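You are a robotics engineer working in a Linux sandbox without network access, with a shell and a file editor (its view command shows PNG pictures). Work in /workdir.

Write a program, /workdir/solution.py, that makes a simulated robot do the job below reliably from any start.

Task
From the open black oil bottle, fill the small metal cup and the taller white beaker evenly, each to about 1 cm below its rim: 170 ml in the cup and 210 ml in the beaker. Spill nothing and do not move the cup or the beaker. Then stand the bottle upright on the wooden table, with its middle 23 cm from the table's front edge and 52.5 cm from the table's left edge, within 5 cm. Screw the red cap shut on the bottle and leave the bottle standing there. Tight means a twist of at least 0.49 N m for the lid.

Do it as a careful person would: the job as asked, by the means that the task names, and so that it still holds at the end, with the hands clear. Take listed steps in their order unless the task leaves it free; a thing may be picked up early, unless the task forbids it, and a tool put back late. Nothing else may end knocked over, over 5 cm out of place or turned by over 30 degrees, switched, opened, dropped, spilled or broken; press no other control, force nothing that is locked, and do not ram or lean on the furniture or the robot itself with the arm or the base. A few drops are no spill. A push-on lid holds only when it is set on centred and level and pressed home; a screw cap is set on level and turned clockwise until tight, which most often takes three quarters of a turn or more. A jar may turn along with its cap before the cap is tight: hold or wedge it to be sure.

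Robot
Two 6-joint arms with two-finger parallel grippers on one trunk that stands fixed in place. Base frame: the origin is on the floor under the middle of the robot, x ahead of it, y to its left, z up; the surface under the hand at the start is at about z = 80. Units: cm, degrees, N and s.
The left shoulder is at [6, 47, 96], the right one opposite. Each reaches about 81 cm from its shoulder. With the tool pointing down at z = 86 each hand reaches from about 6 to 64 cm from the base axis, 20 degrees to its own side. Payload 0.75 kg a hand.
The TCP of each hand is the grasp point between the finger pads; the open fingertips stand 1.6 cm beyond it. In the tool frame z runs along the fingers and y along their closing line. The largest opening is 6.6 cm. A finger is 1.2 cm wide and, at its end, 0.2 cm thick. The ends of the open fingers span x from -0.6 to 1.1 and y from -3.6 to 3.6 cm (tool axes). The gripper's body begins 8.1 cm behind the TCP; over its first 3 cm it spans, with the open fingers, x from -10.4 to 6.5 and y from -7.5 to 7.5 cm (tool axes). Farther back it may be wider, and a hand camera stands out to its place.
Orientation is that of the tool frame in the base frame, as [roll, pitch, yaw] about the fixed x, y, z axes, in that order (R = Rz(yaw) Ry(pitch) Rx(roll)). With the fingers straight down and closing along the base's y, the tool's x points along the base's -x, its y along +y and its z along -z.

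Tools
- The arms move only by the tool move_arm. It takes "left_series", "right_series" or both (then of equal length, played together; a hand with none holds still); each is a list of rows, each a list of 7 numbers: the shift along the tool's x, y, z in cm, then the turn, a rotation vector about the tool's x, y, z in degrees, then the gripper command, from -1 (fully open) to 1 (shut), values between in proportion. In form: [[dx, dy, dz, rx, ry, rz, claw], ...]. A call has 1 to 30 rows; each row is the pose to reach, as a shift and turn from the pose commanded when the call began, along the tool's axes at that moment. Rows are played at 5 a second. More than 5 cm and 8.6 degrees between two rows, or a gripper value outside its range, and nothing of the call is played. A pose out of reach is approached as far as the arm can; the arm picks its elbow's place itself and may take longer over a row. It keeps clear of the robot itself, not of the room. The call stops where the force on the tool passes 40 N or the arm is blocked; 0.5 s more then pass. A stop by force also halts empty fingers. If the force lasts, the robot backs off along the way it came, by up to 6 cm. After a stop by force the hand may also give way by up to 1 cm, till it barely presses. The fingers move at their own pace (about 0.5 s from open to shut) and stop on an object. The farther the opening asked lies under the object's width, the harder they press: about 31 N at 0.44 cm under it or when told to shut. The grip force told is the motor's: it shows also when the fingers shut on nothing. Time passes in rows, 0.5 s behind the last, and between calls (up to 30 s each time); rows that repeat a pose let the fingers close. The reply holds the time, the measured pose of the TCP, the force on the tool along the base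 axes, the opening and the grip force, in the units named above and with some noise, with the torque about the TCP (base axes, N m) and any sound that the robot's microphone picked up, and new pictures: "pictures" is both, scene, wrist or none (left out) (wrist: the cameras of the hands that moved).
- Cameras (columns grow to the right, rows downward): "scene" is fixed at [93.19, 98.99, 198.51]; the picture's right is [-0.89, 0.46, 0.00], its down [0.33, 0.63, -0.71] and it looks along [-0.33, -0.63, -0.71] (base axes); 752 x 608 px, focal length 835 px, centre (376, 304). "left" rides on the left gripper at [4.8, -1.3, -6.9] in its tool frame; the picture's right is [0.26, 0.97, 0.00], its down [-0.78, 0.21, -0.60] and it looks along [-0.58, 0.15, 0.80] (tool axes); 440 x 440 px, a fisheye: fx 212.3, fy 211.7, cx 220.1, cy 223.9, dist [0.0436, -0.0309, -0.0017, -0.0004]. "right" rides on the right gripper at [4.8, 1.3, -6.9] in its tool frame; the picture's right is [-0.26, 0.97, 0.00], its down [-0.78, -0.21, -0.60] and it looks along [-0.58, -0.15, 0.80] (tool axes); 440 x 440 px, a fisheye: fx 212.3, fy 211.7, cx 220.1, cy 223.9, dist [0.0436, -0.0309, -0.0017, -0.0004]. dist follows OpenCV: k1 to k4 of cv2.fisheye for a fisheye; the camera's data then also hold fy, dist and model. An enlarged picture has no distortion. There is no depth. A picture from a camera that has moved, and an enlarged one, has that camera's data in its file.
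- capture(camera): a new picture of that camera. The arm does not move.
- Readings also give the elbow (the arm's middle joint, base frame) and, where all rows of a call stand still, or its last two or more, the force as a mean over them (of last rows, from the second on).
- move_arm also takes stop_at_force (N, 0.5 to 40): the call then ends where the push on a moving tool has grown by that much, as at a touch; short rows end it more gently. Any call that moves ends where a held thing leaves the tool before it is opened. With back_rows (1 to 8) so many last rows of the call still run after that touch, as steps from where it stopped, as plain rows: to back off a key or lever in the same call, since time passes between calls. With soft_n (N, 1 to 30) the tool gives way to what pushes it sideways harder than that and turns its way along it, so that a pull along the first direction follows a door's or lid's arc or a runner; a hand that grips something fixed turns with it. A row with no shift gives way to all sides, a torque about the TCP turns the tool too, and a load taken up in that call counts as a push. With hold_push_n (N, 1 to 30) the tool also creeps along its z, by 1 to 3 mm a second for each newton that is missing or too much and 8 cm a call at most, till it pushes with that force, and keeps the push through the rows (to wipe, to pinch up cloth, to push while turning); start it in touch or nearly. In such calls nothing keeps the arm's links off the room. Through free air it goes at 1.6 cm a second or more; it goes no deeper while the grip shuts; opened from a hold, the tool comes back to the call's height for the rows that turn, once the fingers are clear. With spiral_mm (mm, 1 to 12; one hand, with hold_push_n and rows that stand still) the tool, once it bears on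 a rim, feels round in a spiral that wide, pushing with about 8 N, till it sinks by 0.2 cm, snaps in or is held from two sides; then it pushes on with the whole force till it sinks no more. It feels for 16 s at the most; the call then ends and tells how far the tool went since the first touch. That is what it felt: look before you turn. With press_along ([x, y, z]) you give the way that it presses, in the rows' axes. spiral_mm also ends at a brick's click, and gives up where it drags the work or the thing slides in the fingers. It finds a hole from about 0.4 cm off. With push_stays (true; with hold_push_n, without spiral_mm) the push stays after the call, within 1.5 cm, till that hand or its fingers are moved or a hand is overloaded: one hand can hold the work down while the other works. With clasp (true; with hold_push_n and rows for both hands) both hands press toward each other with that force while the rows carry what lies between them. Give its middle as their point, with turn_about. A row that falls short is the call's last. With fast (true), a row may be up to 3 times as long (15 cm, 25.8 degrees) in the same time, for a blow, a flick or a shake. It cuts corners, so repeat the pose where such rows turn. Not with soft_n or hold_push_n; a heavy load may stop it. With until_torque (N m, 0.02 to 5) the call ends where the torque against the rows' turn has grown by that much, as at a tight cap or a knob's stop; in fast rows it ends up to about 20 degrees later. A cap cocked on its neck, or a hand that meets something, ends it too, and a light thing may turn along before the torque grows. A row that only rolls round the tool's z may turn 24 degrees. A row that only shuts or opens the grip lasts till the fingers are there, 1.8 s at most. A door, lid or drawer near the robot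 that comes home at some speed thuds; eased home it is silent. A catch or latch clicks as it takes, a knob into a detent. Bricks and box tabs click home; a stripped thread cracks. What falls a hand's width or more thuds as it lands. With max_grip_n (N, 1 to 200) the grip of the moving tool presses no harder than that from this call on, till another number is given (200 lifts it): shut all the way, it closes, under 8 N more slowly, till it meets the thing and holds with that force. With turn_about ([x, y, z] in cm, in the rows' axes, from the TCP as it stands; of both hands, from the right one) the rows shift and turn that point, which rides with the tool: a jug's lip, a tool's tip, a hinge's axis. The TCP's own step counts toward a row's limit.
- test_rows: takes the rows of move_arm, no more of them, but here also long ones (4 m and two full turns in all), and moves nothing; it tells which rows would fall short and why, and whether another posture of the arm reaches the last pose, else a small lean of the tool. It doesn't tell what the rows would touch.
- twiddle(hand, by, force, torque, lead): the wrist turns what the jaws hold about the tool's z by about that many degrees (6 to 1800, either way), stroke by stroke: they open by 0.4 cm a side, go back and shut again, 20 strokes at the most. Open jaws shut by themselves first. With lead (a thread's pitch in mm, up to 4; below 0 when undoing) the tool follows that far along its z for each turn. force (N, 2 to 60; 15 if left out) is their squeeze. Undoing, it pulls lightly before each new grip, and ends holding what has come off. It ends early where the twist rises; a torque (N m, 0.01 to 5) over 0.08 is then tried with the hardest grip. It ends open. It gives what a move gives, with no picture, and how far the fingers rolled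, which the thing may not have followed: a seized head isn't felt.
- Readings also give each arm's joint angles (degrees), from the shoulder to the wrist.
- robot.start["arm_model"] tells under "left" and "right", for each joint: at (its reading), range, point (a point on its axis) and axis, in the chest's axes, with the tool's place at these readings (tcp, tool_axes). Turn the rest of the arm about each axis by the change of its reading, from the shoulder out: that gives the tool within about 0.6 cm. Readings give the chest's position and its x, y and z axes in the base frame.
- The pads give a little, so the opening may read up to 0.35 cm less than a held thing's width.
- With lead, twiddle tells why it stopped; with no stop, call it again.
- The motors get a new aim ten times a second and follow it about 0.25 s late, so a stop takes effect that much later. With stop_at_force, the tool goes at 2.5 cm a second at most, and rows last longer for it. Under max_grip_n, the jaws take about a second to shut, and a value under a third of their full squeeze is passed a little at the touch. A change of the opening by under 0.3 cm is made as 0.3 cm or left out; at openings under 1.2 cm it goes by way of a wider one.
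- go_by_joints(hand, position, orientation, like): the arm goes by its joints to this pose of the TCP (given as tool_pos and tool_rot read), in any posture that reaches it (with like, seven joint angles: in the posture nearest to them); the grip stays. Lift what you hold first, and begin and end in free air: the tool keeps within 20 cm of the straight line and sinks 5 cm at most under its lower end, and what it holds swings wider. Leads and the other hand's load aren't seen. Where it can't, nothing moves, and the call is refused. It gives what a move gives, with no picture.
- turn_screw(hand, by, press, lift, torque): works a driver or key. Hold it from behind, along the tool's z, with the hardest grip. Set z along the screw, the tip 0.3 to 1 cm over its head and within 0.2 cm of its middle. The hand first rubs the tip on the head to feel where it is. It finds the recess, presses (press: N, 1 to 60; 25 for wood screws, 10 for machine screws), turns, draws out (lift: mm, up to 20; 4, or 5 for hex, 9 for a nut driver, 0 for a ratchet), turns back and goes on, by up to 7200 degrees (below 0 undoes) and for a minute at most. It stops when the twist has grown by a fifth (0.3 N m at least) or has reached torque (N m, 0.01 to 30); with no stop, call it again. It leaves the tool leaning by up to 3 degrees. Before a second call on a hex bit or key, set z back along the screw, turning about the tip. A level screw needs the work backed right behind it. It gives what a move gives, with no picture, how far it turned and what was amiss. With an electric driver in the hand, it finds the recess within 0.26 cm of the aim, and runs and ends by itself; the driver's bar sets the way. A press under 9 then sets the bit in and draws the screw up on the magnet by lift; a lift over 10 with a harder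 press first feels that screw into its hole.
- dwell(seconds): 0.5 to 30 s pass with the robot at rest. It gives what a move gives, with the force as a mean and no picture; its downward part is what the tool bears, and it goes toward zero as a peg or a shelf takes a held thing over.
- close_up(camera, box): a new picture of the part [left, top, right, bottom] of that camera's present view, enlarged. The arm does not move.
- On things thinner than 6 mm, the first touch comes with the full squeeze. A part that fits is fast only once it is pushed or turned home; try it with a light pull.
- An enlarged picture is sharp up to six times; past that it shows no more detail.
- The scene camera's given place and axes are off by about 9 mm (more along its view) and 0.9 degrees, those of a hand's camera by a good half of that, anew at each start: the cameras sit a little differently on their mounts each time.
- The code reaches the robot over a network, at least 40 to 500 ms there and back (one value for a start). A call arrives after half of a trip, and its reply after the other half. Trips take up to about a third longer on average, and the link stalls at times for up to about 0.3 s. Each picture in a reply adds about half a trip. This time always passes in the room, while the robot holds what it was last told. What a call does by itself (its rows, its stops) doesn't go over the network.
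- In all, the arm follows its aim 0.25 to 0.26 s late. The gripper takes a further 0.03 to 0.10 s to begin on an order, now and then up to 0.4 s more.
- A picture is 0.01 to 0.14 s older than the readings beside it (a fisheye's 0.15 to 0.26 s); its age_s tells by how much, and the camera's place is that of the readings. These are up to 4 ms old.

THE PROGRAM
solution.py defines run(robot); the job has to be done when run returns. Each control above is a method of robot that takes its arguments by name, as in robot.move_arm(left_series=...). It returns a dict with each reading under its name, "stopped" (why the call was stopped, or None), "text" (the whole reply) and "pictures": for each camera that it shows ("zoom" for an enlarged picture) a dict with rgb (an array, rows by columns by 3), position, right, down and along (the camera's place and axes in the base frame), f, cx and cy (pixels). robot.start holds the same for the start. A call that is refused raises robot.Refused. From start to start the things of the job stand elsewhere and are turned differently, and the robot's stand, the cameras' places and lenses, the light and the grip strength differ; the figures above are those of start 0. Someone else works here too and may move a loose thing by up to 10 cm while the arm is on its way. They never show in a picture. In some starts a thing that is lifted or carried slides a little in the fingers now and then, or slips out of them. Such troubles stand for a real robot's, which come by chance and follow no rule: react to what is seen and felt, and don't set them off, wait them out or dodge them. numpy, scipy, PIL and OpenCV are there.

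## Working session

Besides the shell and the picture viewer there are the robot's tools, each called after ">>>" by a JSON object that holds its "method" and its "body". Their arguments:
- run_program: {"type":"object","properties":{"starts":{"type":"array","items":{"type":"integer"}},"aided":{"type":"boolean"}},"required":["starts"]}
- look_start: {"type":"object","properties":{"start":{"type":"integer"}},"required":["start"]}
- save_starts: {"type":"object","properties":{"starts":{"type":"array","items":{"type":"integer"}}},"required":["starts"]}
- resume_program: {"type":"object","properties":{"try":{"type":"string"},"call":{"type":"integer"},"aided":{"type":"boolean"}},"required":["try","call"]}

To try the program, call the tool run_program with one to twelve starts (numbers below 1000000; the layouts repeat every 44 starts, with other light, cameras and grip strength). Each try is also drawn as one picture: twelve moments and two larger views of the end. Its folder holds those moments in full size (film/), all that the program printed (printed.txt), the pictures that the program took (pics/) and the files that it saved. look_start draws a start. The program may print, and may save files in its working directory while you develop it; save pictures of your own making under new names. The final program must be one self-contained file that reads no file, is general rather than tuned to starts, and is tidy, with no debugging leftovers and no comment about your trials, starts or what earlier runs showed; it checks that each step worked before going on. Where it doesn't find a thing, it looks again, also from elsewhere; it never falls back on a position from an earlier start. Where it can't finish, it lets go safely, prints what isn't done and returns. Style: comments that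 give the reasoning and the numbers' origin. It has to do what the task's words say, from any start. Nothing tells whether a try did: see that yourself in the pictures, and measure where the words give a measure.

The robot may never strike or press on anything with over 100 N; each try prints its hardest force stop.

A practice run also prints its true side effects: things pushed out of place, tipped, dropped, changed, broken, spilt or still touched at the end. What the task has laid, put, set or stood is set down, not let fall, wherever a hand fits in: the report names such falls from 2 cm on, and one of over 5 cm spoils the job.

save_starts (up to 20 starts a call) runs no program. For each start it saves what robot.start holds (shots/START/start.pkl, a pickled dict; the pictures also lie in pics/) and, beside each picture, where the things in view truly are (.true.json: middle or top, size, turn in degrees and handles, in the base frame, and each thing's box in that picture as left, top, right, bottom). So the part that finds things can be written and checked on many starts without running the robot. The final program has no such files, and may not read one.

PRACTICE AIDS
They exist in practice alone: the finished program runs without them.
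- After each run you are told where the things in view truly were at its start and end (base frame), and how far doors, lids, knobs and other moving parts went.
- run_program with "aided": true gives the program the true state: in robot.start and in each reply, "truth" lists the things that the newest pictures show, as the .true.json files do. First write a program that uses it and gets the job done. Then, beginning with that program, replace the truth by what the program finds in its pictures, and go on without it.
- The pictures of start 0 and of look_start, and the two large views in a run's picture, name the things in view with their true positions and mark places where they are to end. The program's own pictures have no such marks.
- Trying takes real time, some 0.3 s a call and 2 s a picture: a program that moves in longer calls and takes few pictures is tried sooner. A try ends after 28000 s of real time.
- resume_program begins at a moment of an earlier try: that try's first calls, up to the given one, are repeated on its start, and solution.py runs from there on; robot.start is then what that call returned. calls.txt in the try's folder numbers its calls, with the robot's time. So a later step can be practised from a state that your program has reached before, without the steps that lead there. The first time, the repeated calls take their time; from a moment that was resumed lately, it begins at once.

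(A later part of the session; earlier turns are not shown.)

```bash
cd /workdir && ls && wc -l src/*.py exp/*.py dev/*.py && cat build.sh && cat src/a_base.py src/b_arm.py
```

```text
__pycache__
build.sh
dev
exp
m.png
pics
runs
shots
solution.py
src
start0
   110 src/a_base.py
   114 src/b_arm.py
    66 src/c_view.py
   162 src/d_shape.py
   153 src/e_fit.py
    61 src/f_things.py
   199 src/g_hand.py
   128 src/h_find.py
   160 src/i_scene.py
   125 src/j_plan.py
   257 src/k_choose.py
    55 exp/common.py
    12 exp/e1.py
    21 exp/e10.py
    27 exp/e11.py
    20 exp/e12.py
    24 exp/e13.py
    25 exp/e2.py
    15 exp/e3.py
    21 exp/e4.py
    36 exp/e5.py
    18 exp/e6.py
    64 exp/e7.py
    38 exp/e8.py
    26 exp/e8b.py
    22 exp/e9.py
    23 exp/lib7.py
    94 dev/bundle.py
    23 dev/camerr.py
    16 dev/cols.py
    18 dev/fake.py
    15 dev/fing.py
    55 dev/fitfinger.py
    59 dev/fitshape.py
    26 dev/fittable.py
    26 dev/hidden.py
    18 dev/hidden2.py
    20 dev/lag.py
    11 dev/last.py
    13 dev/lay.py
    16 dev/lib.py
    10 dev/mont.py
    13 dev/pics.py
    18 dev/plat.py
    20 dev/probe.py
    26 dev/t_find.py
    29 dev/t_plan.py
  2508 total
#!/bin/bash
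# usage: build.sh main.py [modules...]  -> solution.py
cd /workdir
cat src/[a-y]_*.py "$@" > solution.py
python3 -m py_compile solution.py && wc -l solution.py
import copy
import math

import cv2
import numpy as np
from scipy import ndimage
from scipy.optimize import least_squares
from scipy.sparse.csgraph import dijkstra
from scipy.spatial.distance import cdist
from scipy.spatial.transform import Rotation

UP = np.array([0.0, 0.0, 1.0])


class Unfinished(Exception):
    """A step could not be done; the text says which."""


# ---------------------------------------------------------------------------------------------
# Geometry. A pose is a 4 x 4 matrix; lengths are in cm and angles in degrees.
# ---------------------------------------------------------------------------------------------

def unit(v):
    v = np.asarray(v, float)
    return v / np.linalg.norm(v, axis=-1, keepdims=True)


def rot_y(a):
    c, s = math.cos(math.radians(a)), math.sin(math.radians(a))
    return np.array([[c, 0.0, s], [0.0, 1.0, 0.0], [-s, 0.0, c]])


def rot_z(a):
    c, s = math.cos(math.radians(a)), math.sin(math.radians(a))
    return np.array([[c, -s, 0.0], [s, c, 0.0], [0.0, 0.0, 1.0]])


def rot_vec(v):
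    return cv2.Rodrigues(np.radians(np.asarray(v, float)))[0]


def vec_of(R):
    return Rotation.from_matrix(R).as_rotvec(degrees=True)


def heading(a):
    return rot_z(a)[:, 0]


def azimuth(v):
    return math.degrees(math.atan2(v[1], v[0]))


def wrap(a, period=360.0):
    return (a + period / 2) % period - period / 2


def angle_between(a, b):
    return math.degrees(math.acos(np.clip(unit(a) @ unit(b), -1.0, 1.0)))


def pose(R=None, p=(0.0, 0.0, 0.0)):
    T = np.eye(4)
    if R is not None:
        T[:3, :3] = R
    T[:3, 3] = p
    return T


def inverse(T):
    return pose(T[:3, :3].T, -T[:3, :3].T @ T[:3, 3])


def apply(T, points):
    return np.asarray(points, float) @ T[:3, :3].T + T[:3, 3]


def shifted(T, d):
    return pose(T[:3, :3], T[:3, 3] + d)


def turned(T, v, about):
    """T turned by the rotation vector v (base axes) about a point."""
    R = rot_vec(v)
    return pose(R @ T[:3, :3], about + R @ (T[:3, 3] - about))


def gap(A, B):
    """Distance and angle between two poses."""
    cos = (np.trace(A[:3, :3].T @ B[:3, :3]) - 1) / 2
    return np.linalg.norm(A[:3, 3] - B[:3, 3]), math.degrees(math.acos(np.clip(cos, -1, 1)))


def blend(A, B, t):
    R = A[:3, :3] @ rot_vec(t * vec_of(A[:3, :3].T @ B[:3, :3]))
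    return pose(R, (1 - t) * A[:3, 3] + t * B[:3, 3])


def line(A, B, step=2.5, turn=5.0):
    """Poses from just after A up to B, evenly spaced."""
    d, a = gap(A, B)
    n = max(1, math.ceil(max(d / step, a / turn)))
    return [blend(A, B, (i + 1) / n) for i in range(n)]


def tool_axes(az, pitch, roll=0.0):
    """Fingers toward azimuth az, pitched down by pitch; at roll 0 the hand's camera is below."""
    return rot_z(az) @ rot_y(90.0 + pitch) @ rot_z(roll)


# ---------------------------------------------------------------------------------------------
# The arms
# ---------------------------------------------------------------------------------------------

JOINTS = [0, 1, 3, 4, 5, 6]     # the third of the seven joints in the readings is a dummy
OPEN, SHUT = -1.0, 1.0
FULL_OPENING = 6.6
# Half width of each joint's friction band: a joint stays put until its command is this far off.
FRICTION = np.array([0.16, 0.94, 0.42, 0.15, 0.25, 0.17])


class Kinematics:
    """Closed-form model of one arm (waist, shoulder, elbow, three wrist axes through a point)."""

    def __init__(self, start, side):
        m = start["arm_model"][side]
        chest = np.array(start["chest position"])
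        pts = np.array(m["point"]) + chest
        self.sign = m["axis"][0][2]                     # the left arm's readings are mirrored
        self.shoulder = pts[1]
        self.upper = np.linalg.norm(pts[3] - pts[1])
        self.fore = np.linalg.norm(pts[5] - pts[3])
        self.hand = np.linalg.norm(np.array(m["tcp"]) + chest - pts[5])
        upper = rot_z(-self.sign * m["at"][0]) @ (pts[3] - pts[1])
        self.bend = math.degrees(math.atan2(upper[0], upper[2])) - m["at"][1]
        self.low, self.high = np.array(m["range"])[JOINTS].T

    def moved(self, offset, shift):
        """This arm with its joints' zeros off by offset and its base by shift."""
        kin = copy.copy(self)
        kin.shoulder, kin.low, kin.high = self.shoulder + shift, self.low + offset, self.high + offset
        return kin

    def chain(self, q):
        """Elbow, wrist and tool pose at the joint angles q."""
        waist = rot_z(self.sign * q[0])
        elbow = self.shoulder + self.upper * (waist @ rot_y(q[1] + self.bend))[:, 2]
        fore = waist @ rot_y(q[1] + q[2])
        wrist = elbow + self.fore * fore[:, 2]
        R = fore @ rot_z(self.sign * q[3]) @ rot_y(q[4]) @ rot_z(self.sign * q[5])
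        return elbow, wrist, pose(R, wrist + self.hand * R[:, 2])

    def solve(self, T):
        """Both wrist solutions for a pose, elbow up; joint ranges are not applied."""
        w = T[:3, 3] - self.hand * T[:3, 2] - self.shoulder
        d = math.sqrt(w @ w)
        if not 12.0 < d < self.upper + self.fore - 0.05:
            return []
        az = azimuth(w)
        lean = math.degrees(math.atan2(math.hypot(w[0], w[1]), w[2]))
        a = math.degrees(math.acos((self.upper ** 2 + d * d - self.fore ** 2) / (2 * self.upper * d)))
        b = math.degrees(math.acos((self.fore ** 2 + d * d - self.upper ** 2) / (2 * self.fore * d)))
        q1 = lean - a - self.bend
        M = (rot_z(az) @ rot_y(lean + b)).T @ T[:3, :3]
        pitch = math.degrees(math.acos(max(-1.0, min(1.0, M[2, 2]))))
        r1 = math.degrees(math.atan2(M[1, 2], M[0, 2]))
        r2 = math.degrees(math.atan2(M[2, 1], -M[2, 0]))
        s = self.sign
        return [np.array([s * az, q1, lean + b - q1, wrap(s * (r1 + f)), k * pitch, wrap(s * (r2 + f))])
                for k, f in ((1, 0.0), (-1, 180.0))]

    def margin(self, q):
        """Degrees to the nearest joint stop, to the stretched elbow or to the straight wrist."""
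        return min((q - self.low).min(), (self.high - q).min(), q[2] - self.bend - 8.0,
                   abs(q[4]) - 8.0)

    def follow(self, q, poses):
        """Joint angles along a path of poses that begins near q, or None where it breaks."""
        out = []
        for T in poses:
            near = [s for s in self.solve(T) if s[4] * q[4] > 0]
            if not near:
                return None
            nxt = q + wrap(near[0] - q)
            if np.abs(nxt - q).max() > 45.0:
                return None
            out.append(nxt)
            q = nxt
        return out


# One sigma of the six joint offsets (degrees), and of the arm's place in the scene camera's frame (cm).
ERROR_SPREAD = np.array([1.2, 1.2, 1.2, 2.5, 1.5, 2.5, 1.5, 1.5, 0.6])

# The gripper as balls (x, y, z, radius in tool axes): wrist and motor, the fingers' rails, the
# camera, and the block opposite the camera. Their bounds are those given for the gripper's body.
GRIPPER_BALLS = np.array(
    [[0, 0, -20, 4.5], [0, 0, -16, 4.2], [0, 0, -12, 4.0]]
    + [[x, y, -9.6, 2.2] for x in (-1.5, 1.5) for y in (-5.6, -2.8, 0.0, 2.8, 5.6)]
    + [[4.6, 0, -8.8, 2.4], [4.2, 0, -12, 2.4], [-5, 0, -12, 3.0], [-7.8, 0, -10.5, 3.2], [-8.2, 0, -13.5, 3.2]])
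# One finger, with y from its pad.
FINGER_BALLS = np.array([[0.3, 0.2, 1.1, 0.6], [0.3, 0.45, -0.3, 0.8], [0.2, 0.9, -2.0, 1.2],
                         [0.9, 1.6, -4.3, 1.6], [-0.9, 1.5, -4.5, 1.5], [1.0, 1.8, -6.5, 1.9],
                         [-1.0, 1.8, -6.5, 1.9]])


def hand_balls(opening):
    finger = FINGER_BALLS + [0, opening / 2, 0, 0]
    return np.concatenate([GRIPPER_BALLS, finger, finger * [1, -1, 1, 1]])


def placed(T, balls):
    return np.column_stack([apply(T, balls[:, :3]), balls[:, 3]])


def body_balls(kin, q, opening):
    """The whole arm as balls in the base frame: five each for upper arm and forearm, then the hand."""
    elbow, wrist, T = kin.chain(q)
    t = np.linspace(0.0, 0.8, 5)[:, None]
    links = np.concatenate([kin.shoulder + t * (elbow - kin.shoulder), elbow + t * (wrist - elbow)])
    return np.concatenate([np.column_stack([links, [5.5, 5, 5, 5, 5.5, 6, 5.5, 4.5, 4.5, 4.5]]),
                           placed(T, hand_balls(opening))])
```

```bash
cd /workdir && cat src/c_view.py src/d_shape.py src/e_fit.py
```

```text
# ---------------------------------------------------------------------------------------------
# Pictures
# ---------------------------------------------------------------------------------------------

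class View:
    """A picture with its camera. T is the camera's pose (x right, y down, z along the view)."""

    def __init__(self, data, camera):
        self.camera = camera
        self.rgb = np.asarray(data["rgb"])
        self.f = np.array([data["f"], data.get("fy", data["f"])], float)
        self.c = np.array([data["cx"], data["cy"]], float) - 0.5    # pixel middles are whole numbers
        self.dist = np.asarray(data["dist"]) if data.get("model") == "fisheye" else None
        u, _, vt = np.linalg.svd(np.array([data["right"], data["down"], data["along"]], float).T)
        self.given = pose(u @ vt, data["position"])
        self.T = self.given
        self.pixels = self.rgb.astype(np.float32)
        self.hidden = np.zeros(self.rgb.shape[:2], np.uint8)
        if self.dist is not None:       # a fisheye's picture is round
            self.hidden[:] = 1
            cv2.circle(self.hidden, tuple(int(v) for v in self.c), int(1.06 * self.f[0]), 0, -1)
        self.maps = {}
        # The weakest edge that counts: a few times what the picture's grain alone gives.
        slope = ndimage.gaussian_filter(self.pixels.mean(2), 1.2, order=(0, 1))
        self.grain = max(1.0, 4.0 * float(np.percentile(np.abs(slope), 40)))

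    def copy(self):
        """The same picture with its own mask of what is hidden."""
        view = copy.copy(self)
        view.hidden, view.maps = self.hidden.copy(), {}
        return view

    def usable(self, uv):
        """Whether these pixels lie in the picture and nothing known hides them."""
        h, w = self.hidden.shape
        u, v = np.rint(uv[..., 0]).astype(int), np.rint(uv[..., 1]).astype(int)
        inside = (u >= 3) & (u < w - 3) & (v >= 3) & (v < h - 3)
        return inside & (self.hidden[np.clip(v, 0, h - 1), np.clip(u, 0, w - 1)] == 0)

    def warp(self, t):
        k, s = self.dist, t * t
        return t * (1 + s * (k[0] + s * (k[1] + s * (k[2] + s * k[3]))))

    def project(self, points, T=None):
        T = self.T if T is None else T
        p = (np.asarray(points, float) - T[:3, 3]) @ T[:3, :3]
        if self.dist is None:
            return self.c + self.f * p[..., :2] / np.maximum(p[..., 2:], 1e-3)
        r = np.maximum(np.linalg.norm(p[..., :2], axis=-1, keepdims=True), 1e-9)
        t = np.arctan2(r, p[..., 2:])
        return self.c + self.f * p[..., :2] / r * (self.warp(np.minimum(t, 1.4)) + np.maximum(t - 1.4, 0))

    def rays(self, uv):
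        xy = (np.asarray(uv, float) - self.c) / self.f
        if self.dist is None:
            return unit(np.concatenate([xy, np.ones_like(xy[..., :1])], -1)) @ self.T[:3, :3].T
        r = np.maximum(np.linalg.norm(xy, axis=-1, keepdims=True), 1e-9)
        grid = np.linspace(0.0, 1.4, 400)
        t = np.interp(r, self.warp(grid), grid)
        return np.concatenate([xy / r * np.sin(t), np.cos(t)], -1) @ self.T[:3, :3].T

    def on_plane(self, uv, z):
        d = self.rays(uv)
        return self.T[:3, 3] + d * (z - self.T[2, 3]) / np.minimum(d[..., 2:], -1e-3)


# ---------------------------------------------------------------------------------------------
# Shapes, and how their outlines are found in a picture
# ---------------------------------------------------------------------------------------------

GREY = np.array([[1, 1, 1]]) / 3.0
COLOUR = np.array([[1 / 3, 1 / 3, 1 / 3], [0.9, 0.0, -0.9]])
WOOD = np.array([[-1.0, 0.0, 1.0]])             # grows from the orange table to anything else
REDNESS = np.array([[-0.55, 1.0, -0.15]])       # grows from the red cap to anything else


def box_ring(z, a, b, r, n=10):
    """Rectangle of half sides a and b with corners of radius r, at height z."""
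    t = np.linspace(0.0, np.pi / 2, n)
    quarter = np.stack([a - r + r * np.cos(t), b - r + r * np.sin(t), np.full(n, z)], 1)
    return np.concatenate([quarter, quarter[::-1] * [-1, 1, 1], quarter * [-1, -1, 1],
                           quarter[::-1] * [1, -1, 1]])


def circle(z, r, n=72):
    t = np.linspace(0.0, 2 * np.pi, n, endpoint=False)
    return np.stack([r * np.cos(t), r * np.sin(t), np.full(n, z)], 1)


class Shape:
    """A solid through level rings, origin under its middle. channels are the colour mixes in
    which its edge shows; with one mix only, that must grow from the inside to the outside."""

    def __init__(self, rings, channels, rim=None):
        self.rings, self.channels, self.rim = rings, channels, rim
        self.points = np.concatenate(rings)
        self.low, self.high = self.points.min(0), self.points.max(0)
        self.middle = (self.low + self.high) / 2
        self.height = self.high[2]
        self.size = np.linalg.norm(self.high - self.low)

    def outline(self, eye, count=150):
        """Points of the outline as seen from eye (own frame) and the outward direction at each."""
        ahead = unit(self.middle - eye)
        side = unit(np.cross(ahead, [0.02, 0.01, 1.0]))
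        axes = np.array([side, np.cross(ahead, side), ahead]).T

        def flat(p):
            q = (p - eye) @ axes
            return q[:, :2] / np.maximum(q[:, 2:], 0.3)

        every = flat(self.points)
        corner, scale = every.min(0), 380.0 / np.ptp(every, axis=0).max()
        mask = np.zeros((400, 400), np.uint8)
        points, outward, probes = [], [], []
        spacing = cv2.arcLength(cv2.convexHull(every.astype(np.float32)), True) / count
        for lower, upper in zip(self.rings, self.rings[1:]):
            p = np.concatenate([lower, upper])
            p = p[cv2.convexHull(flat(p).astype(np.float32), returnPoints=False)[:, 0]]
            uv = flat(p)
            cv2.fillConvexPoly(mask, np.int32(((uv - corner) * scale + 10) * 16), 1, shift=4)
            along = np.roll(p, -1, 0) - p
            length = np.linalg.norm(np.roll(uv, -1, 0) - uv, axis=1)
            ends = np.cumsum(length)
            s = np.arange(spacing / 2, ends[-1], spacing)
            k = np.searchsorted(ends, s)
            on = p[k] + along[k] * (1 - (ends[k] - s) / length[k])[:, None]
            out = unit(np.cross(along[k], on - eye))
            out *= np.sign(((on - p.mean(0)) * out).sum(1))[:, None]
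            probe = flat(on) * scale + 2.2 * unit(flat(on + 0.01 * out) - flat(on))
            points.append(on), outward.append(out), probes.append(probe - corner * scale + 10)
        points, outward = np.concatenate(points), np.concatenate(outward)
        u, v = np.clip(np.rint(np.concatenate(probes)).astype(int), 0, 399).T
        free = mask[v, u] == 0
        points, outward = points[free], outward[free]
        if self.rim and eye[2] > self.height + 0.2 * np.linalg.norm(eye[:2]):
            # The inner edge of a rim lies inside the outline but shows as well.
            if self.high[0] - self.rim < 0.15:      # so thin that its outer edge is not told apart
                low = points[:, 2] < self.height - 1e-6
                points, outward = points[low], outward[low]
            ring = circle(self.height, self.rim, count // 2)
            out = unit(np.cross(np.cross(UP, ring), ring - eye))
            out *= np.sign((out[:, :2] * ring[:, :2]).sum(1))[:, None]
            points, outward = np.concatenate([points, ring]), np.concatenate([outward, out])
        return points, outward


class Segments:
    """Straight edges, each (from, to, a point on its inner side); used like a Shape."""

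    def __init__(self, edges, channels):
        self.edges, self.channels = np.array(edges, float), channels
        self.middle = np.zeros(3)

    def visible(self, eye):
        return self.edges

    def outline(self, eye, count=150):
        edges = self.visible(eye)
        lengths = np.linalg.norm(edges[:, 1] - edges[:, 0], axis=1)
        points, outward = [], []
        for (a, b, inner), share in zip(edges, lengths / lengths.sum()):
            on = a + np.linspace(0.06, 0.94, max(5, round(count * share)))[:, None] * (b - a)
            out = unit(np.cross(b - a, on - eye))
            points.append(on), outward.append(out * np.sign(((on - inner) * out).sum(1))[:, None])
        return np.concatenate(points), np.concatenate(outward)


class Slab(Segments):
    """A table top, origin in the middle of its upper face."""

    def __init__(self, depth, width, thickness, channels):
        self.half, self.thickness = np.array([depth, width]) / 2, thickness
        c = [np.array([x * depth / 2, y * width / 2, 0.0]) for x, y in ((1, 1), (-1, 1), (-1, -1), (1, -1))]
        super().__init__([(c[i], c[(i + 1) % 4], np.zeros(3)) for i in range(4)], channels)

    def visible(self, eye):
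        # Where the eye is beyond a side, that side shows, and the outline is its lower edge.
        edges = self.edges.copy()
        for edge in edges:
            middle = (edge[0] + edge[1]) / 2
            if (eye - middle) @ middle > 0:
                edge[:2, 2] = -self.thickness
        return edges


def sample(image, uv):
    uv = uv.astype(np.float32)
    flat = uv.reshape(-1, uv.shape[-2], 2)
    out = cv2.remap(image, flat[..., 0], flat[..., 1], cv2.INTER_LINEAR, borderMode=cv2.BORDER_REPLICATE)
    return out.reshape(uv.shape[:-1] + image.shape[2:])


def edge_profiles(view, uv, normal, reach, channels, blur=1.0):
    """Edge strength at whole pixel steps from -reach to reach along each normal."""
    pad = int(3 * blur) + 1
    steps = np.arange(-reach - pad, reach + pad + 1.0)
    across = np.stack([-normal[:, 1], normal[:, 0]], 1)
    grid = uv[:, None] + steps[None, :, None] * normal[:, None]
    strip = sum(sample(view.pixels, grid + k * blur * across[:, None]) for k in (-2, -1, 0, 1, 2)) / 5
    slope = ndimage.gaussian_filter1d(strip @ channels.T, blur, axis=1, order=1)[:, pad:-pad]
    strength = np.maximum(slope[..., 0], 0) if len(channels) == 1 else np.linalg.norm(slope, axis=2)
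    return strength * blur * view.usable(grid[:, pad:-pad])


def find_edges(view, shape, T, reach, count=150):
    """For a shape at pose T: its outline's points in view (own frame), the edge found near each in
    the picture (NaN for none), the outline's normal there, and the share of it that is in view."""
    points, outward = shape.outline(apply(inverse(T), view.T[:3, 3]), count)
    uv = view.project(apply(T, points))
    normal = unit(view.project(apply(T, points + 0.01 * outward)) - uv)
    seen = view.usable(uv)
    if seen.sum() < 8:
        return points[:0], uv[:0], normal[:0], 0.0
    points, uv, normal = points[seen], uv[seen], normal[seen]
    reach = int(math.ceil(reach)) + 1
    strength = edge_profiles(view, uv, normal, reach, shape.channels)
    # Of the local peaks take the strongest, with a leaning toward the expected place.
    inner = strength[:, 1:-1]
    peak = (inner >= strength[:, :-2]) & (inner > strength[:, 2:]) & (inner > view.grain)
    offsets = np.arange(-reach + 1.0, reach)
    k = np.argmax(peak * np.sqrt(inner) * np.exp(-0.7 * (offsets / reach) ** 2), 1)
    rows = np.arange(len(k))
    a, b, c = (strength[rows, k + i] for i in range(3))
    shift = offsets[k] + 0.5 * (a - c) / np.minimum(a - 2 * b + c, -1e-6)
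    return points, uv + np.where(peak[rows, k], shift, np.nan)[:, None] * normal, normal, seen.mean()


# ---------------------------------------------------------------------------------------------
# Fitting poses of cameras and things to the edges in pictures
# ---------------------------------------------------------------------------------------------

class Node:
    """A pose to be fitted. spread holds how far it may be off at first (one sigma): three shifts
    and three turns about the pivot, along axes (the base's by default). Zero keeps it fixed."""

    def __init__(self, T, spread=(0.0,) * 6, pivot=(0.0, 0.0, 0.0), axes=None):
        self.prior, self.spread = T.copy(), np.array(spread, float)
        self.pivot = apply(T, pivot)
        self.axes = np.eye(3) if axes is None else axes
        self.x = np.zeros(6)            # the offset from the prior, in sigmas

    @property
    def T(self):
        d = self.x * self.spread
        return shifted(turned(self.prior, self.axes @ d[3:], self.pivot), self.axes @ d[:3])

    def motion(self, points):
        """How base-frame points that ride on this pose move with x: (points, 3, 6)."""
        arm = points - self.pivot - self.axes @ (self.x * self.spread)[:3]
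        turn = np.radians(np.cross(self.axes.T[None], arm[:, None])).transpose(0, 2, 1)
        return np.concatenate([np.broadcast_to(self.axes, turn.shape), turn], 2) * self.spread


class Sight:
    """One shape in one picture. After a fit, match is the share of its outline in view that lies
    on an edge, and shown the share that is in view."""

    def __init__(self, view, camera, shape, thing, slack=0.03, count=150):
        self.view, self.camera, self.shape, self.thing = view, camera, shape, thing
        self.slack, self.count = slack, count       # slack: how true the shape is, cm
        self.match = self.shown = 0.0

    def slopes(self, points, nodes):
        """Pixels of the points (own frame), and how they move with the nodes' x."""
        self.view.T = self.camera.T
        world = apply(self.thing.T, points)
        uv = self.view.project(world)
        lens = np.stack([self.view.project(world + 0.01 * e) - uv for e in np.eye(3)], 2) / 0.01
        J = np.zeros((len(uv), 2, 6 * len(nodes)))
        for i, node in enumerate(nodes):
            sign = (node is self.thing) - (node is self.camera)
            if sign:
                J[:, :, 6 * i:6 * i + 6] = sign * lens @ node.motion(world)
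        return uv, J, np.linalg.norm(lens, axis=2).mean(1)

    def outline(self, count):
        self.view.T = self.camera.T
        T = self.thing.T
        points, outward = self.shape.outline(apply(inverse(T), self.view.T[:3, 3]), count)
        uv = self.view.project(apply(T, points))
        return points, unit(self.view.project(apply(T, points + 0.01 * outward)) - uv)


BINS = 16


def edge_maps(view, channels, shrink, spread):
    """For each of 16 edge directions, a map of 0 to 1 of such edges within spread pixels."""
    key = (channels.tobytes(), shrink)
    if key not in view.maps:
        small = cv2.resize(view.pixels, None, fx=1 / shrink, fy=1 / shrink, interpolation=cv2.INTER_AREA)
        small = cv2.GaussianBlur(small, (0, 0), 0.8) @ channels.T.astype(np.float32)
        gy, gx = np.gradient(small, axis=(0, 1))
        total = (gx * gx + gy * gy).sum(2) + 1e-3
        hidden = cv2.resize(view.hidden, small.shape[1::-1], interpolation=cv2.INTER_NEAREST) > 0
        maps = []
        for a in np.arange(BINS) * 2 * math.pi / BINS:
            g = gx * math.cos(a) + gy * math.sin(a)
            g = (np.maximum(g, 0) ** 2 if len(channels) == 1 else g * g).sum(2)
            m = g / (g + 25.0) * (g / total) ** 2       # half at 5 grey levels a pixel
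            m[hidden] = 0.25
            maps.append(m)
        view.maps[key] = {0: np.array(maps)}
    levels = view.maps[key]
    if spread not in levels:
        disc = cv2.getStructuringElement(cv2.MORPH_ELLIPSE, (spread | 1, spread | 1))
        levels[spread] = np.array([cv2.GaussianBlur(cv2.dilate(m, disc), (0, 0), 0.5 * spread)
                                   for m in levels[0]])
    return levels[spread]


def edge_score(view, channels, uv, normal, shrink, spread):
    """Mean of the edge maps at outlines uv (..., points, 2) with those normals."""
    maps = edge_maps(view, channels, shrink, spread)
    k = np.rint(np.arctan2(normal[..., 1], normal[..., 0]) * BINS / (2 * math.pi)).astype(int) % BINS
    u, v = (np.floor((uv[..., i] + 0.5) / shrink).astype(int) for i in (0, 1))
    h, w = maps.shape[1:]
    inside = (u >= 0) & (u < w) & (v >= 0) & (v < h)
    return np.where(inside, maps[k, np.clip(v, 0, h - 1), np.clip(u, 0, w - 1)], 0.25).mean(-1)


def search(sights, nodes, shrink=1, spreads=(9, 9, 5, 5, 3, 3, 2, 2), tries=1500):
    """Coarse fit: draws poses from the priors and narrows in on those whose outlines meet edges."""
    rng = np.random.default_rng(0)
    free = np.concatenate([n.spread > 0 for n in nodes])
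    mean, cov = np.concatenate([n.x for n in nodes]), np.diag(free * 1.3)
    for spread in spreads:
        here = np.concatenate([n.x for n in nodes])
        x = mean + rng.multivariate_normal(np.zeros(len(mean)), cov, tries, method="eigh") * free
        score = -0.002 * (x * x).sum(1)
        for s in sights:
            points, normal = s.outline(s.count // 2)
            uv, J, _ = s.slopes(points, nodes)
            moved = uv + ((x - here) @ J.reshape(-1, len(here)).T).reshape(tries, -1, 2)
            score += edge_score(s.view, s.shape.channels, moved, normal, shrink, spread)
        best = x[np.argsort(-score)[:tries // 25]]
        mean, cov = best[:len(best) // 2].mean(0), 1.5 * np.cov(best.T)
        for i, node in enumerate(nodes):
            node.x = mean[6 * i:6 * i + 6].copy()


def refine(sights, nodes, reaches=(4.0, 2.5, 1.5, 1.0)):
    """Fine fit by robust least squares. A reach counts in tolerances: 1 px plus the shape's slack.
    Returns the covariance of the nodes' x."""
    for reach in reaches:
        rows, misses, scales, weights = [], [], [], []
        for s in sights:
            s.view.T = s.camera.T
            ppcm = s.view.f[0] / np.linalg.norm(apply(s.thing.T, s.shape.middle) - s.view.T[:3, 3])
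            points, edge, normal, s.shown = find_edges(
                s.view, s.shape, s.thing.T, 1.5 * reach * (1.0 + s.slack * ppcm), s.count)
            found = np.isfinite(edge[:, 0])
            s.match = 0.0
            if found.sum() < 6:
                continue
            uv, J, scale = s.slopes(points[found], nodes)
            tolerance = 1.0 + s.slack * scale
            miss = ((edge[found] - uv) * normal[found]).sum(1) / tolerance
            s.match = (np.abs(miss) < 1.0).sum() / len(found)
            rows.append(np.einsum("ni,nij->nj", normal[found], J) / tolerance[:, None])
            misses.append(miss), scales.append(np.full(len(miss), 0.5 * reach))
            # Neighbours on an outline share their errors: it counts as some 25 points of 0.5 tolerance.
            weights.append(np.full(len(miss), 100.0 / s.count))
        here = np.concatenate([n.x for n in nodes])
        H = np.eye(len(here))
        if not rows:
            break
        J, miss, scale, weight = map(np.concatenate, (rows, misses, scales, weights))
        step = np.zeros(len(here))
        for _ in range(6):
            w = weight / (1 + ((miss - J @ step) / scale) ** 2) ** 2
            H = J.T @ (J * w[:, None]) + np.eye(len(here))
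            step = np.linalg.solve(H, J.T @ (w * miss) - here)
        for i, node in enumerate(nodes):
            node.x = node.x + step[6 * i:6 * i + 6]
    for s in sights:
        s.view.T = s.camera.T
    return np.linalg.inv(H)
```

```bash
cd /workdir && cat src/f_things.py src/g_hand.py
```

```text
# ---------------------------------------------------------------------------------------------
# The things of the job. Their measures were taken from enlarged pictures from many sides.
# ---------------------------------------------------------------------------------------------

TABLE_Z = 80.0
TABLE_DEPTH, TABLE_WIDTH = 60.0, 105.0
TABLE = Slab(TABLE_DEPTH - 0.3, TABLE_WIDTH - 0.35, 3.95, WOOD)     # its edges are rounded
CUP = Shape([circle(0.0, 2.78), circle(7.5, 3.28)], COLOUR, rim=3.15)
BEAKER = Shape([circle(0.0, 3.0), circle(9.0, 3.39)], COLOUR, rim=3.19)
CAP = Shape([circle(0.0, 1.96), circle(1.8, 1.93), circle(2.15, 1.84)], REDNESS)
BOTTLE = Shape([box_ring(*row) for row in (
    (0.0, 5.2, 2.15, 1.4), (0.3, 5.65, 2.65, 2.0), (1.0, 5.83, 2.72, 1.8), (15.0, 5.8, 2.75, 1.95),
    (15.7, 5.5, 2.66, 2.0), (16.4, 4.9, 2.2, 1.35), (17.1, 4.16, 1.95, 1.3), (17.8, 3.4, 2.1, 1.5),
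    (18.5, 2.7, 2.25, 1.95), (19.1, 2.1, 2.05, 1.9), (19.6, 1.67, 1.67, 1.67),
    (21.04, 1.67, 1.67, 1.67))], GREY)

# The neck ends 1.25 cm above its dark wall: there the cap bears, and there the oil begins to fall.
NECK_TOP = 22.3
BOTTLE_BOXES = np.array([[5.83, 2.75, 15.7], [4.9, 2.4, 17.2], [3.4, 2.2, 19.2], [1.7, 1.7, NECK_TOP]])
BOTTLE_BALLS = np.array(
    [[x, 0, z, 2.85] for x in (-3, 0, 3) for z in (2.9, 5.9, 8.9, 11.9, 14.2)]
    + [[0, 0, 17.0, 2.4], [0, 0, 19.2, 1.8]]
    + [[*p, 0.0] for p in (*circle(NECK_TOP, 1.67, 8), *box_ring(0.0, 5.6, 2.55, 1.8, 2))])
CAP_BALLS = np.array([[*p, 0.0] for p in circle(0.0, 1.96, 8)] + [[0, 0, 1.1, 1.1]])

# One finger as the hand's camera sees it (tool axes, y from its pad): the two corners of the tip,
# and points far back on the inner and the outer ridge.
FINGER = np.array([[0.86, 0.05, 1.71], [-0.13, 0.0, 1.57], [-2.71, 0.72, -5.64], [2.13, 2.93, -4.68]])
# The bulge of its root, which hides more of the picture.
FINGER_ROOT = np.array([[x, y, z] for x, z in ((1.9, -3.6), (2.8, -4.6), (2.9, -6.0), (2.0, -8.5),
                                                (-2.7, -6.3), (-2.2, -8.5)) for y in (0.7, 3.0)])


def finger_edges(opening):
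    edges = []
    for side in (1, -1):
        a, b, c, d = (FINGER + [0, opening / 2, 0]) * [1, side, 1]
        inner = (a + b + c + d) / 4
        edges += [(a, b, inner), (b, c, inner), (a, d, inner)]
    return Segments(edges, GREY)


def hide_solid(view, points, grow=3):
    """Marks what a convex solid (base-frame corners) covers in a picture."""
    i, j = np.triu_indices(len(points), 1)
    t = np.linspace(0.0, 1.0, 7)[:, None, None]
    cloud = (points[i] * (1 - t) + points[j] * t).reshape(-1, 3)
    ahead = unit(cloud - view.T[:3, 3]) @ view.T[:3, 2] > 0.2
    if ahead.sum() > 2:
        hull = cv2.convexHull(np.clip(view.project(cloud[ahead]), -3000, 3000).astype(np.int32))
        cv2.fillConvexPoly(view.hidden, hull, 1)
        cv2.polylines(view.hidden, [hull], True, 1, 2 * grow + 1)
        view.maps.clear()


def hide_fingers(view, tool, opening):
    for side in (1, -1):
        for part in (np.concatenate([FINGER, FINGER[3:] * [1, 0.25, 1]]), FINGER_ROOT):
            hide_solid(view, apply(tool, (part + [0, opening / 2, 0]) * [1, side, 1]))


# ---------------------------------------------------------------------------------------------
# Moving the hands
# ---------------------------------------------------------------------------------------------

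class Hand:
    """One arm. Its readings lie some degrees from the truth, nearly all of it a fixed offset in
    each joint. Those are fitted to what its camera sees, and joints and pose have them added."""

    def __init__(self, rig, side):
        self.rig, self.side = rig, side
        self.nominal = self.kin = Kinematics(rig.robot.start, side)
        self.errors = np.zeros(9)       # six joint offsets and the base's shift in the scene's frame
        self.fixes = []                 # (joint readings, camera pose as seen, its weight)
        self.claw = OPEN
        self.commanded = self.read_pose     # move_arm's rows count from this
        self.bias = np.zeros(6)         # what the model of sag leaves over, learnt while moving
        self.load = 0.0                 # kg in the fingers
        self.touching = False           # whether the hand or its load rests against something
        self.held = None                # the thing in the fingers, and its pose in the tool's frame
        self.grasp = np.eye(4)
        self.mount = inverse(self.read_pose) @ View(rig.robot.start["pictures"][side], side).given

    def reading(self, name):
        return self.rig.last[f"{self.side}_{name}"]

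    @property
    def read_pose(self):
        R = Rotation.from_euler("xyz", self.reading("tool_rot"), degrees=True).as_matrix()
        return pose(R, self.reading("tool_pos"))

    @property
    def read_joints(self):
        """The joint readings are rounded to 0.1 degree; the tool's pose gives them finer."""
        q = np.array(self.reading("joint angles"))[JOINTS]
        finer = self.nominal.follow(q, [self.read_pose])
        return finer[0] if finer and np.abs(finer[0] - q).max() < 0.3 else q

    @property
    def joints(self):
        return self.read_joints + self.errors[:6]

    @property
    def pose(self):
        return self.kin.chain(self.joints)[2]

    @property
    def opening(self):
        return self.reading("opening")

    def add_fix(self, camera, covariance):
        """Takes in that the camera is now seen at this pose (covariance: shift in cm and turn in
        degrees, base axes). Fixed offsets leave about 0.15 cm and 0.25 degrees unexplained."""
        covariance = covariance + np.diag([0.15] * 3 + [0.25] * 3) ** 2
        self.fixes.append((self.read_joints, camera, np.linalg.cholesky(np.linalg.inv(covariance)).T))

        def misses(errors):
            kin, out = self.nominal.moved(errors[:6], errors[6:]), [errors / ERROR_SPREAD]
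            for age, (q, seen, weight) in enumerate(reversed(self.fixes[-8:])):
                T = kin.chain(q + errors[:6])[2] @ self.mount
                miss = np.concatenate([T[:3, 3] - seen[:3, 3], vec_of(T[:3, :3] @ seen[:3, :3].T)])
                out.append(weight @ miss * (1.0 if age else 2.0))   # the newest is the nearest
            return np.concatenate(out)

        self.errors = least_squares(misses, self.errors, loss="soft_l1", f_scale=2.0).x
        self.kin = self.nominal.moved(self.errors[:6], self.errors[6:])

    def play(self, poses, claw=None, **options):
        """Commands the poses (as readings), one a row. Returns why the robot stopped, or None."""
        if claw is not None:
            self.claw = claw
        for i in range(0, len(poses), 30):
            part, lag = poses[i:i + 30], inverse(self.read_pose) @ self.commanded
            steps = [inverse(self.commanded) @ T for T in part]
            rows = [[*map(float, D[:3, 3]), *map(float, vec_of(D[:3, :3])), float(self.claw)]
                    for D in steps]
            reply = self.rig.call("move_arm", **{f"{self.side}_series": rows}, **options)
            if reply["stopped"]:
                self.commanded = self.read_pose @ lag
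                return reply["stopped"]
            self.commanded = part[-1]
        return None

    def sag(self, q):
        """How far the joints' commands must lie beyond q for gravity. The factors (degrees per
        cm of lever) come from comparing commands with readings in free air, with and without load."""
        elbow, wrist, T = self.kin.chain(q)
        out = heading(self.kin.sign * q[0])
        upper, fore = (elbow - self.kin.shoulder) @ out, (wrist - elbow) @ out
        hand = (T[:3, 3] - wrist) @ out
        sag = np.zeros(6)
        sag[1] = -0.1 - 0.035 * upper - 0.021 * fore - 0.008 * hand
        sag[2] = -0.013 * fore - 0.005 * hand
        sag[1] -= self.load * 0.017 * (upper + fore + hand)
        sag[2] -= self.load * 0.008 * (fore + hand)
        return sag + self.bias

    def order(self, q, slack=0.0):
        """The command that brings the arm to q; slack is the way each joint is going."""
        return self.nominal.chain(q - self.errors[:6] + self.sag(q) + slack * FRICTION)[2]

    def drive(self, path, speed=14.0, spin=28.0, rest=True, **options):
        """Moves through closely spaced postures, with a soft start and end (at most speed cm/s and
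        spin degrees/s). Each joint's command leads by its friction band in the way it goes, and
        with rest returns to the band's middle, where the joint doesn't creep."""
        knots = np.array([self.joints] + list(path))
        poses = [self.kin.chain(q)[2] for q in knots]
        steps = np.array(list(map(gap, poses[:-1], poses[1:])))
        cost = np.max([steps[:, 0] / speed, steps[:, 1] / spin,
                       np.abs(np.diff(knots, axis=0)).max(1) / (1.5 * spin)], axis=0)
        ends = np.concatenate([[0.0], np.cumsum(cost + 1e-6)])
        n = max(1, math.ceil(ends[-1] * 5 * math.pi / 2))
        times = ends[-1] * (1 - np.cos(math.pi * np.arange(n + 1) / n)) / 2
        joints = np.stack([np.interp(times, ends, column) for column in knots.T], 1)
        slack, commands = np.zeros(6), []
        for before, q in zip(joints, joints[1:]):
            slack = np.clip(slack + (q - before) / 0.08, -1.0, 1.0)
            commands.append(self.order(q, slack))
        if rest:
            commands += [commands[-1]] * 2 + [self.order(joints[-1])]
        stopped = self.play(commands, **options)
        if not stopped and not self.touching:
            # Only a joint that has surely left its band tells how well the sag was foreseen.
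            moved = (np.abs(slack) > 0.9) & (np.abs(joints[-1] - joints[max(0, n - 8)]) > 0.6)
            self.bias = np.clip(self.bias + 0.5 * moved * (joints[-1] - self.joints), -1.5, 1.5)
        return stopped

    def move(self, T, **options):
        """Moves straight to a pose."""
        path = self.kin.follow(self.joints, line(self.pose, T, 1.0, 2.0))
        if path is None:
            raise Unfinished(f"the {self.side} arm has no way to where it should go")
        return self.drive(path, **options)

    def settle(self, T, within=0.15, tries=3, **options):
        """Corrects until the hand is at T."""
        for _ in range(tries):
            d, a = gap(self.pose, T)
            if d < within and a < 5 * within:
                break
            stopped = self.move(T, speed=4.0, spin=12.0, **options)
            if stopped:
                return stopped
        return None

    def jump(self, q):
        """Goes by the joints to the posture q."""
        T = self.order(q)
        like = np.zeros(7)
        like[JOINTS] = q - self.errors[:6]
        angles = Rotation.from_matrix(T[:3, :3]).as_euler("xyz", degrees=True)
        reply = self.rig.call("go_by_joints", hand=self.side, position=T[:3, 3].tolist(),
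                              orientation=angles.tolist(), like=like.tolist())
        self.commanded = self.read_pose if reply["stopped"] else T
        return reply["stopped"]

    def grip(self, claw, rows=1, **options):
        return self.play([self.commanded] * rows, claw=claw, **options)

    def balls(self):
        balls = body_balls(self.kin, self.joints, self.opening)
        if self.held:
            return np.concatenate([balls, placed(self.pose @ self.grasp, self.held.balls)])
        return balls


class Rig:
    """The robot with its newest readings."""

    def __init__(self, robot):
        self.robot = robot
        self.last = dict(robot.start)
        self.left, self.right = Hand(self, "left"), Hand(self, "right")
        self.hands = (self.right, self.left)

    def call(self, name, **arguments):
        reply = getattr(self.robot, name)(**arguments)
        self.last.update(reply)
        return reply

    def other(self, hand):
        return self.left if hand is self.right else self.right

    def look(self, camera):
        return View(self.call("capture", camera=camera)["pictures"][camera], camera)

    def zoom(self, view, points, margin=0.2, most=6.0):
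        """An enlarged picture of the part of a camera's view that holds the points."""
        uv = view.project(points)
        size = np.array(view.rgb.shape[1::-1], float)
        middle = (uv.min(0) + uv.max(0)) / 2
        share = np.clip(((uv.max(0) - uv.min(0)) * (1 + 2 * margin) / size).max(), 1 / most, 0.9)
        half = size * share / 2
        middle = np.clip(middle, half, size - half)
        box = [float(v) for v in (*(middle - half), *(middle + half))]
        near = View(self.call("close_up", camera=view.camera, box=box)["pictures"]["zoom"], view.camera)
        near.T = view.T @ inverse(view.given) @ near.given
        return near
```

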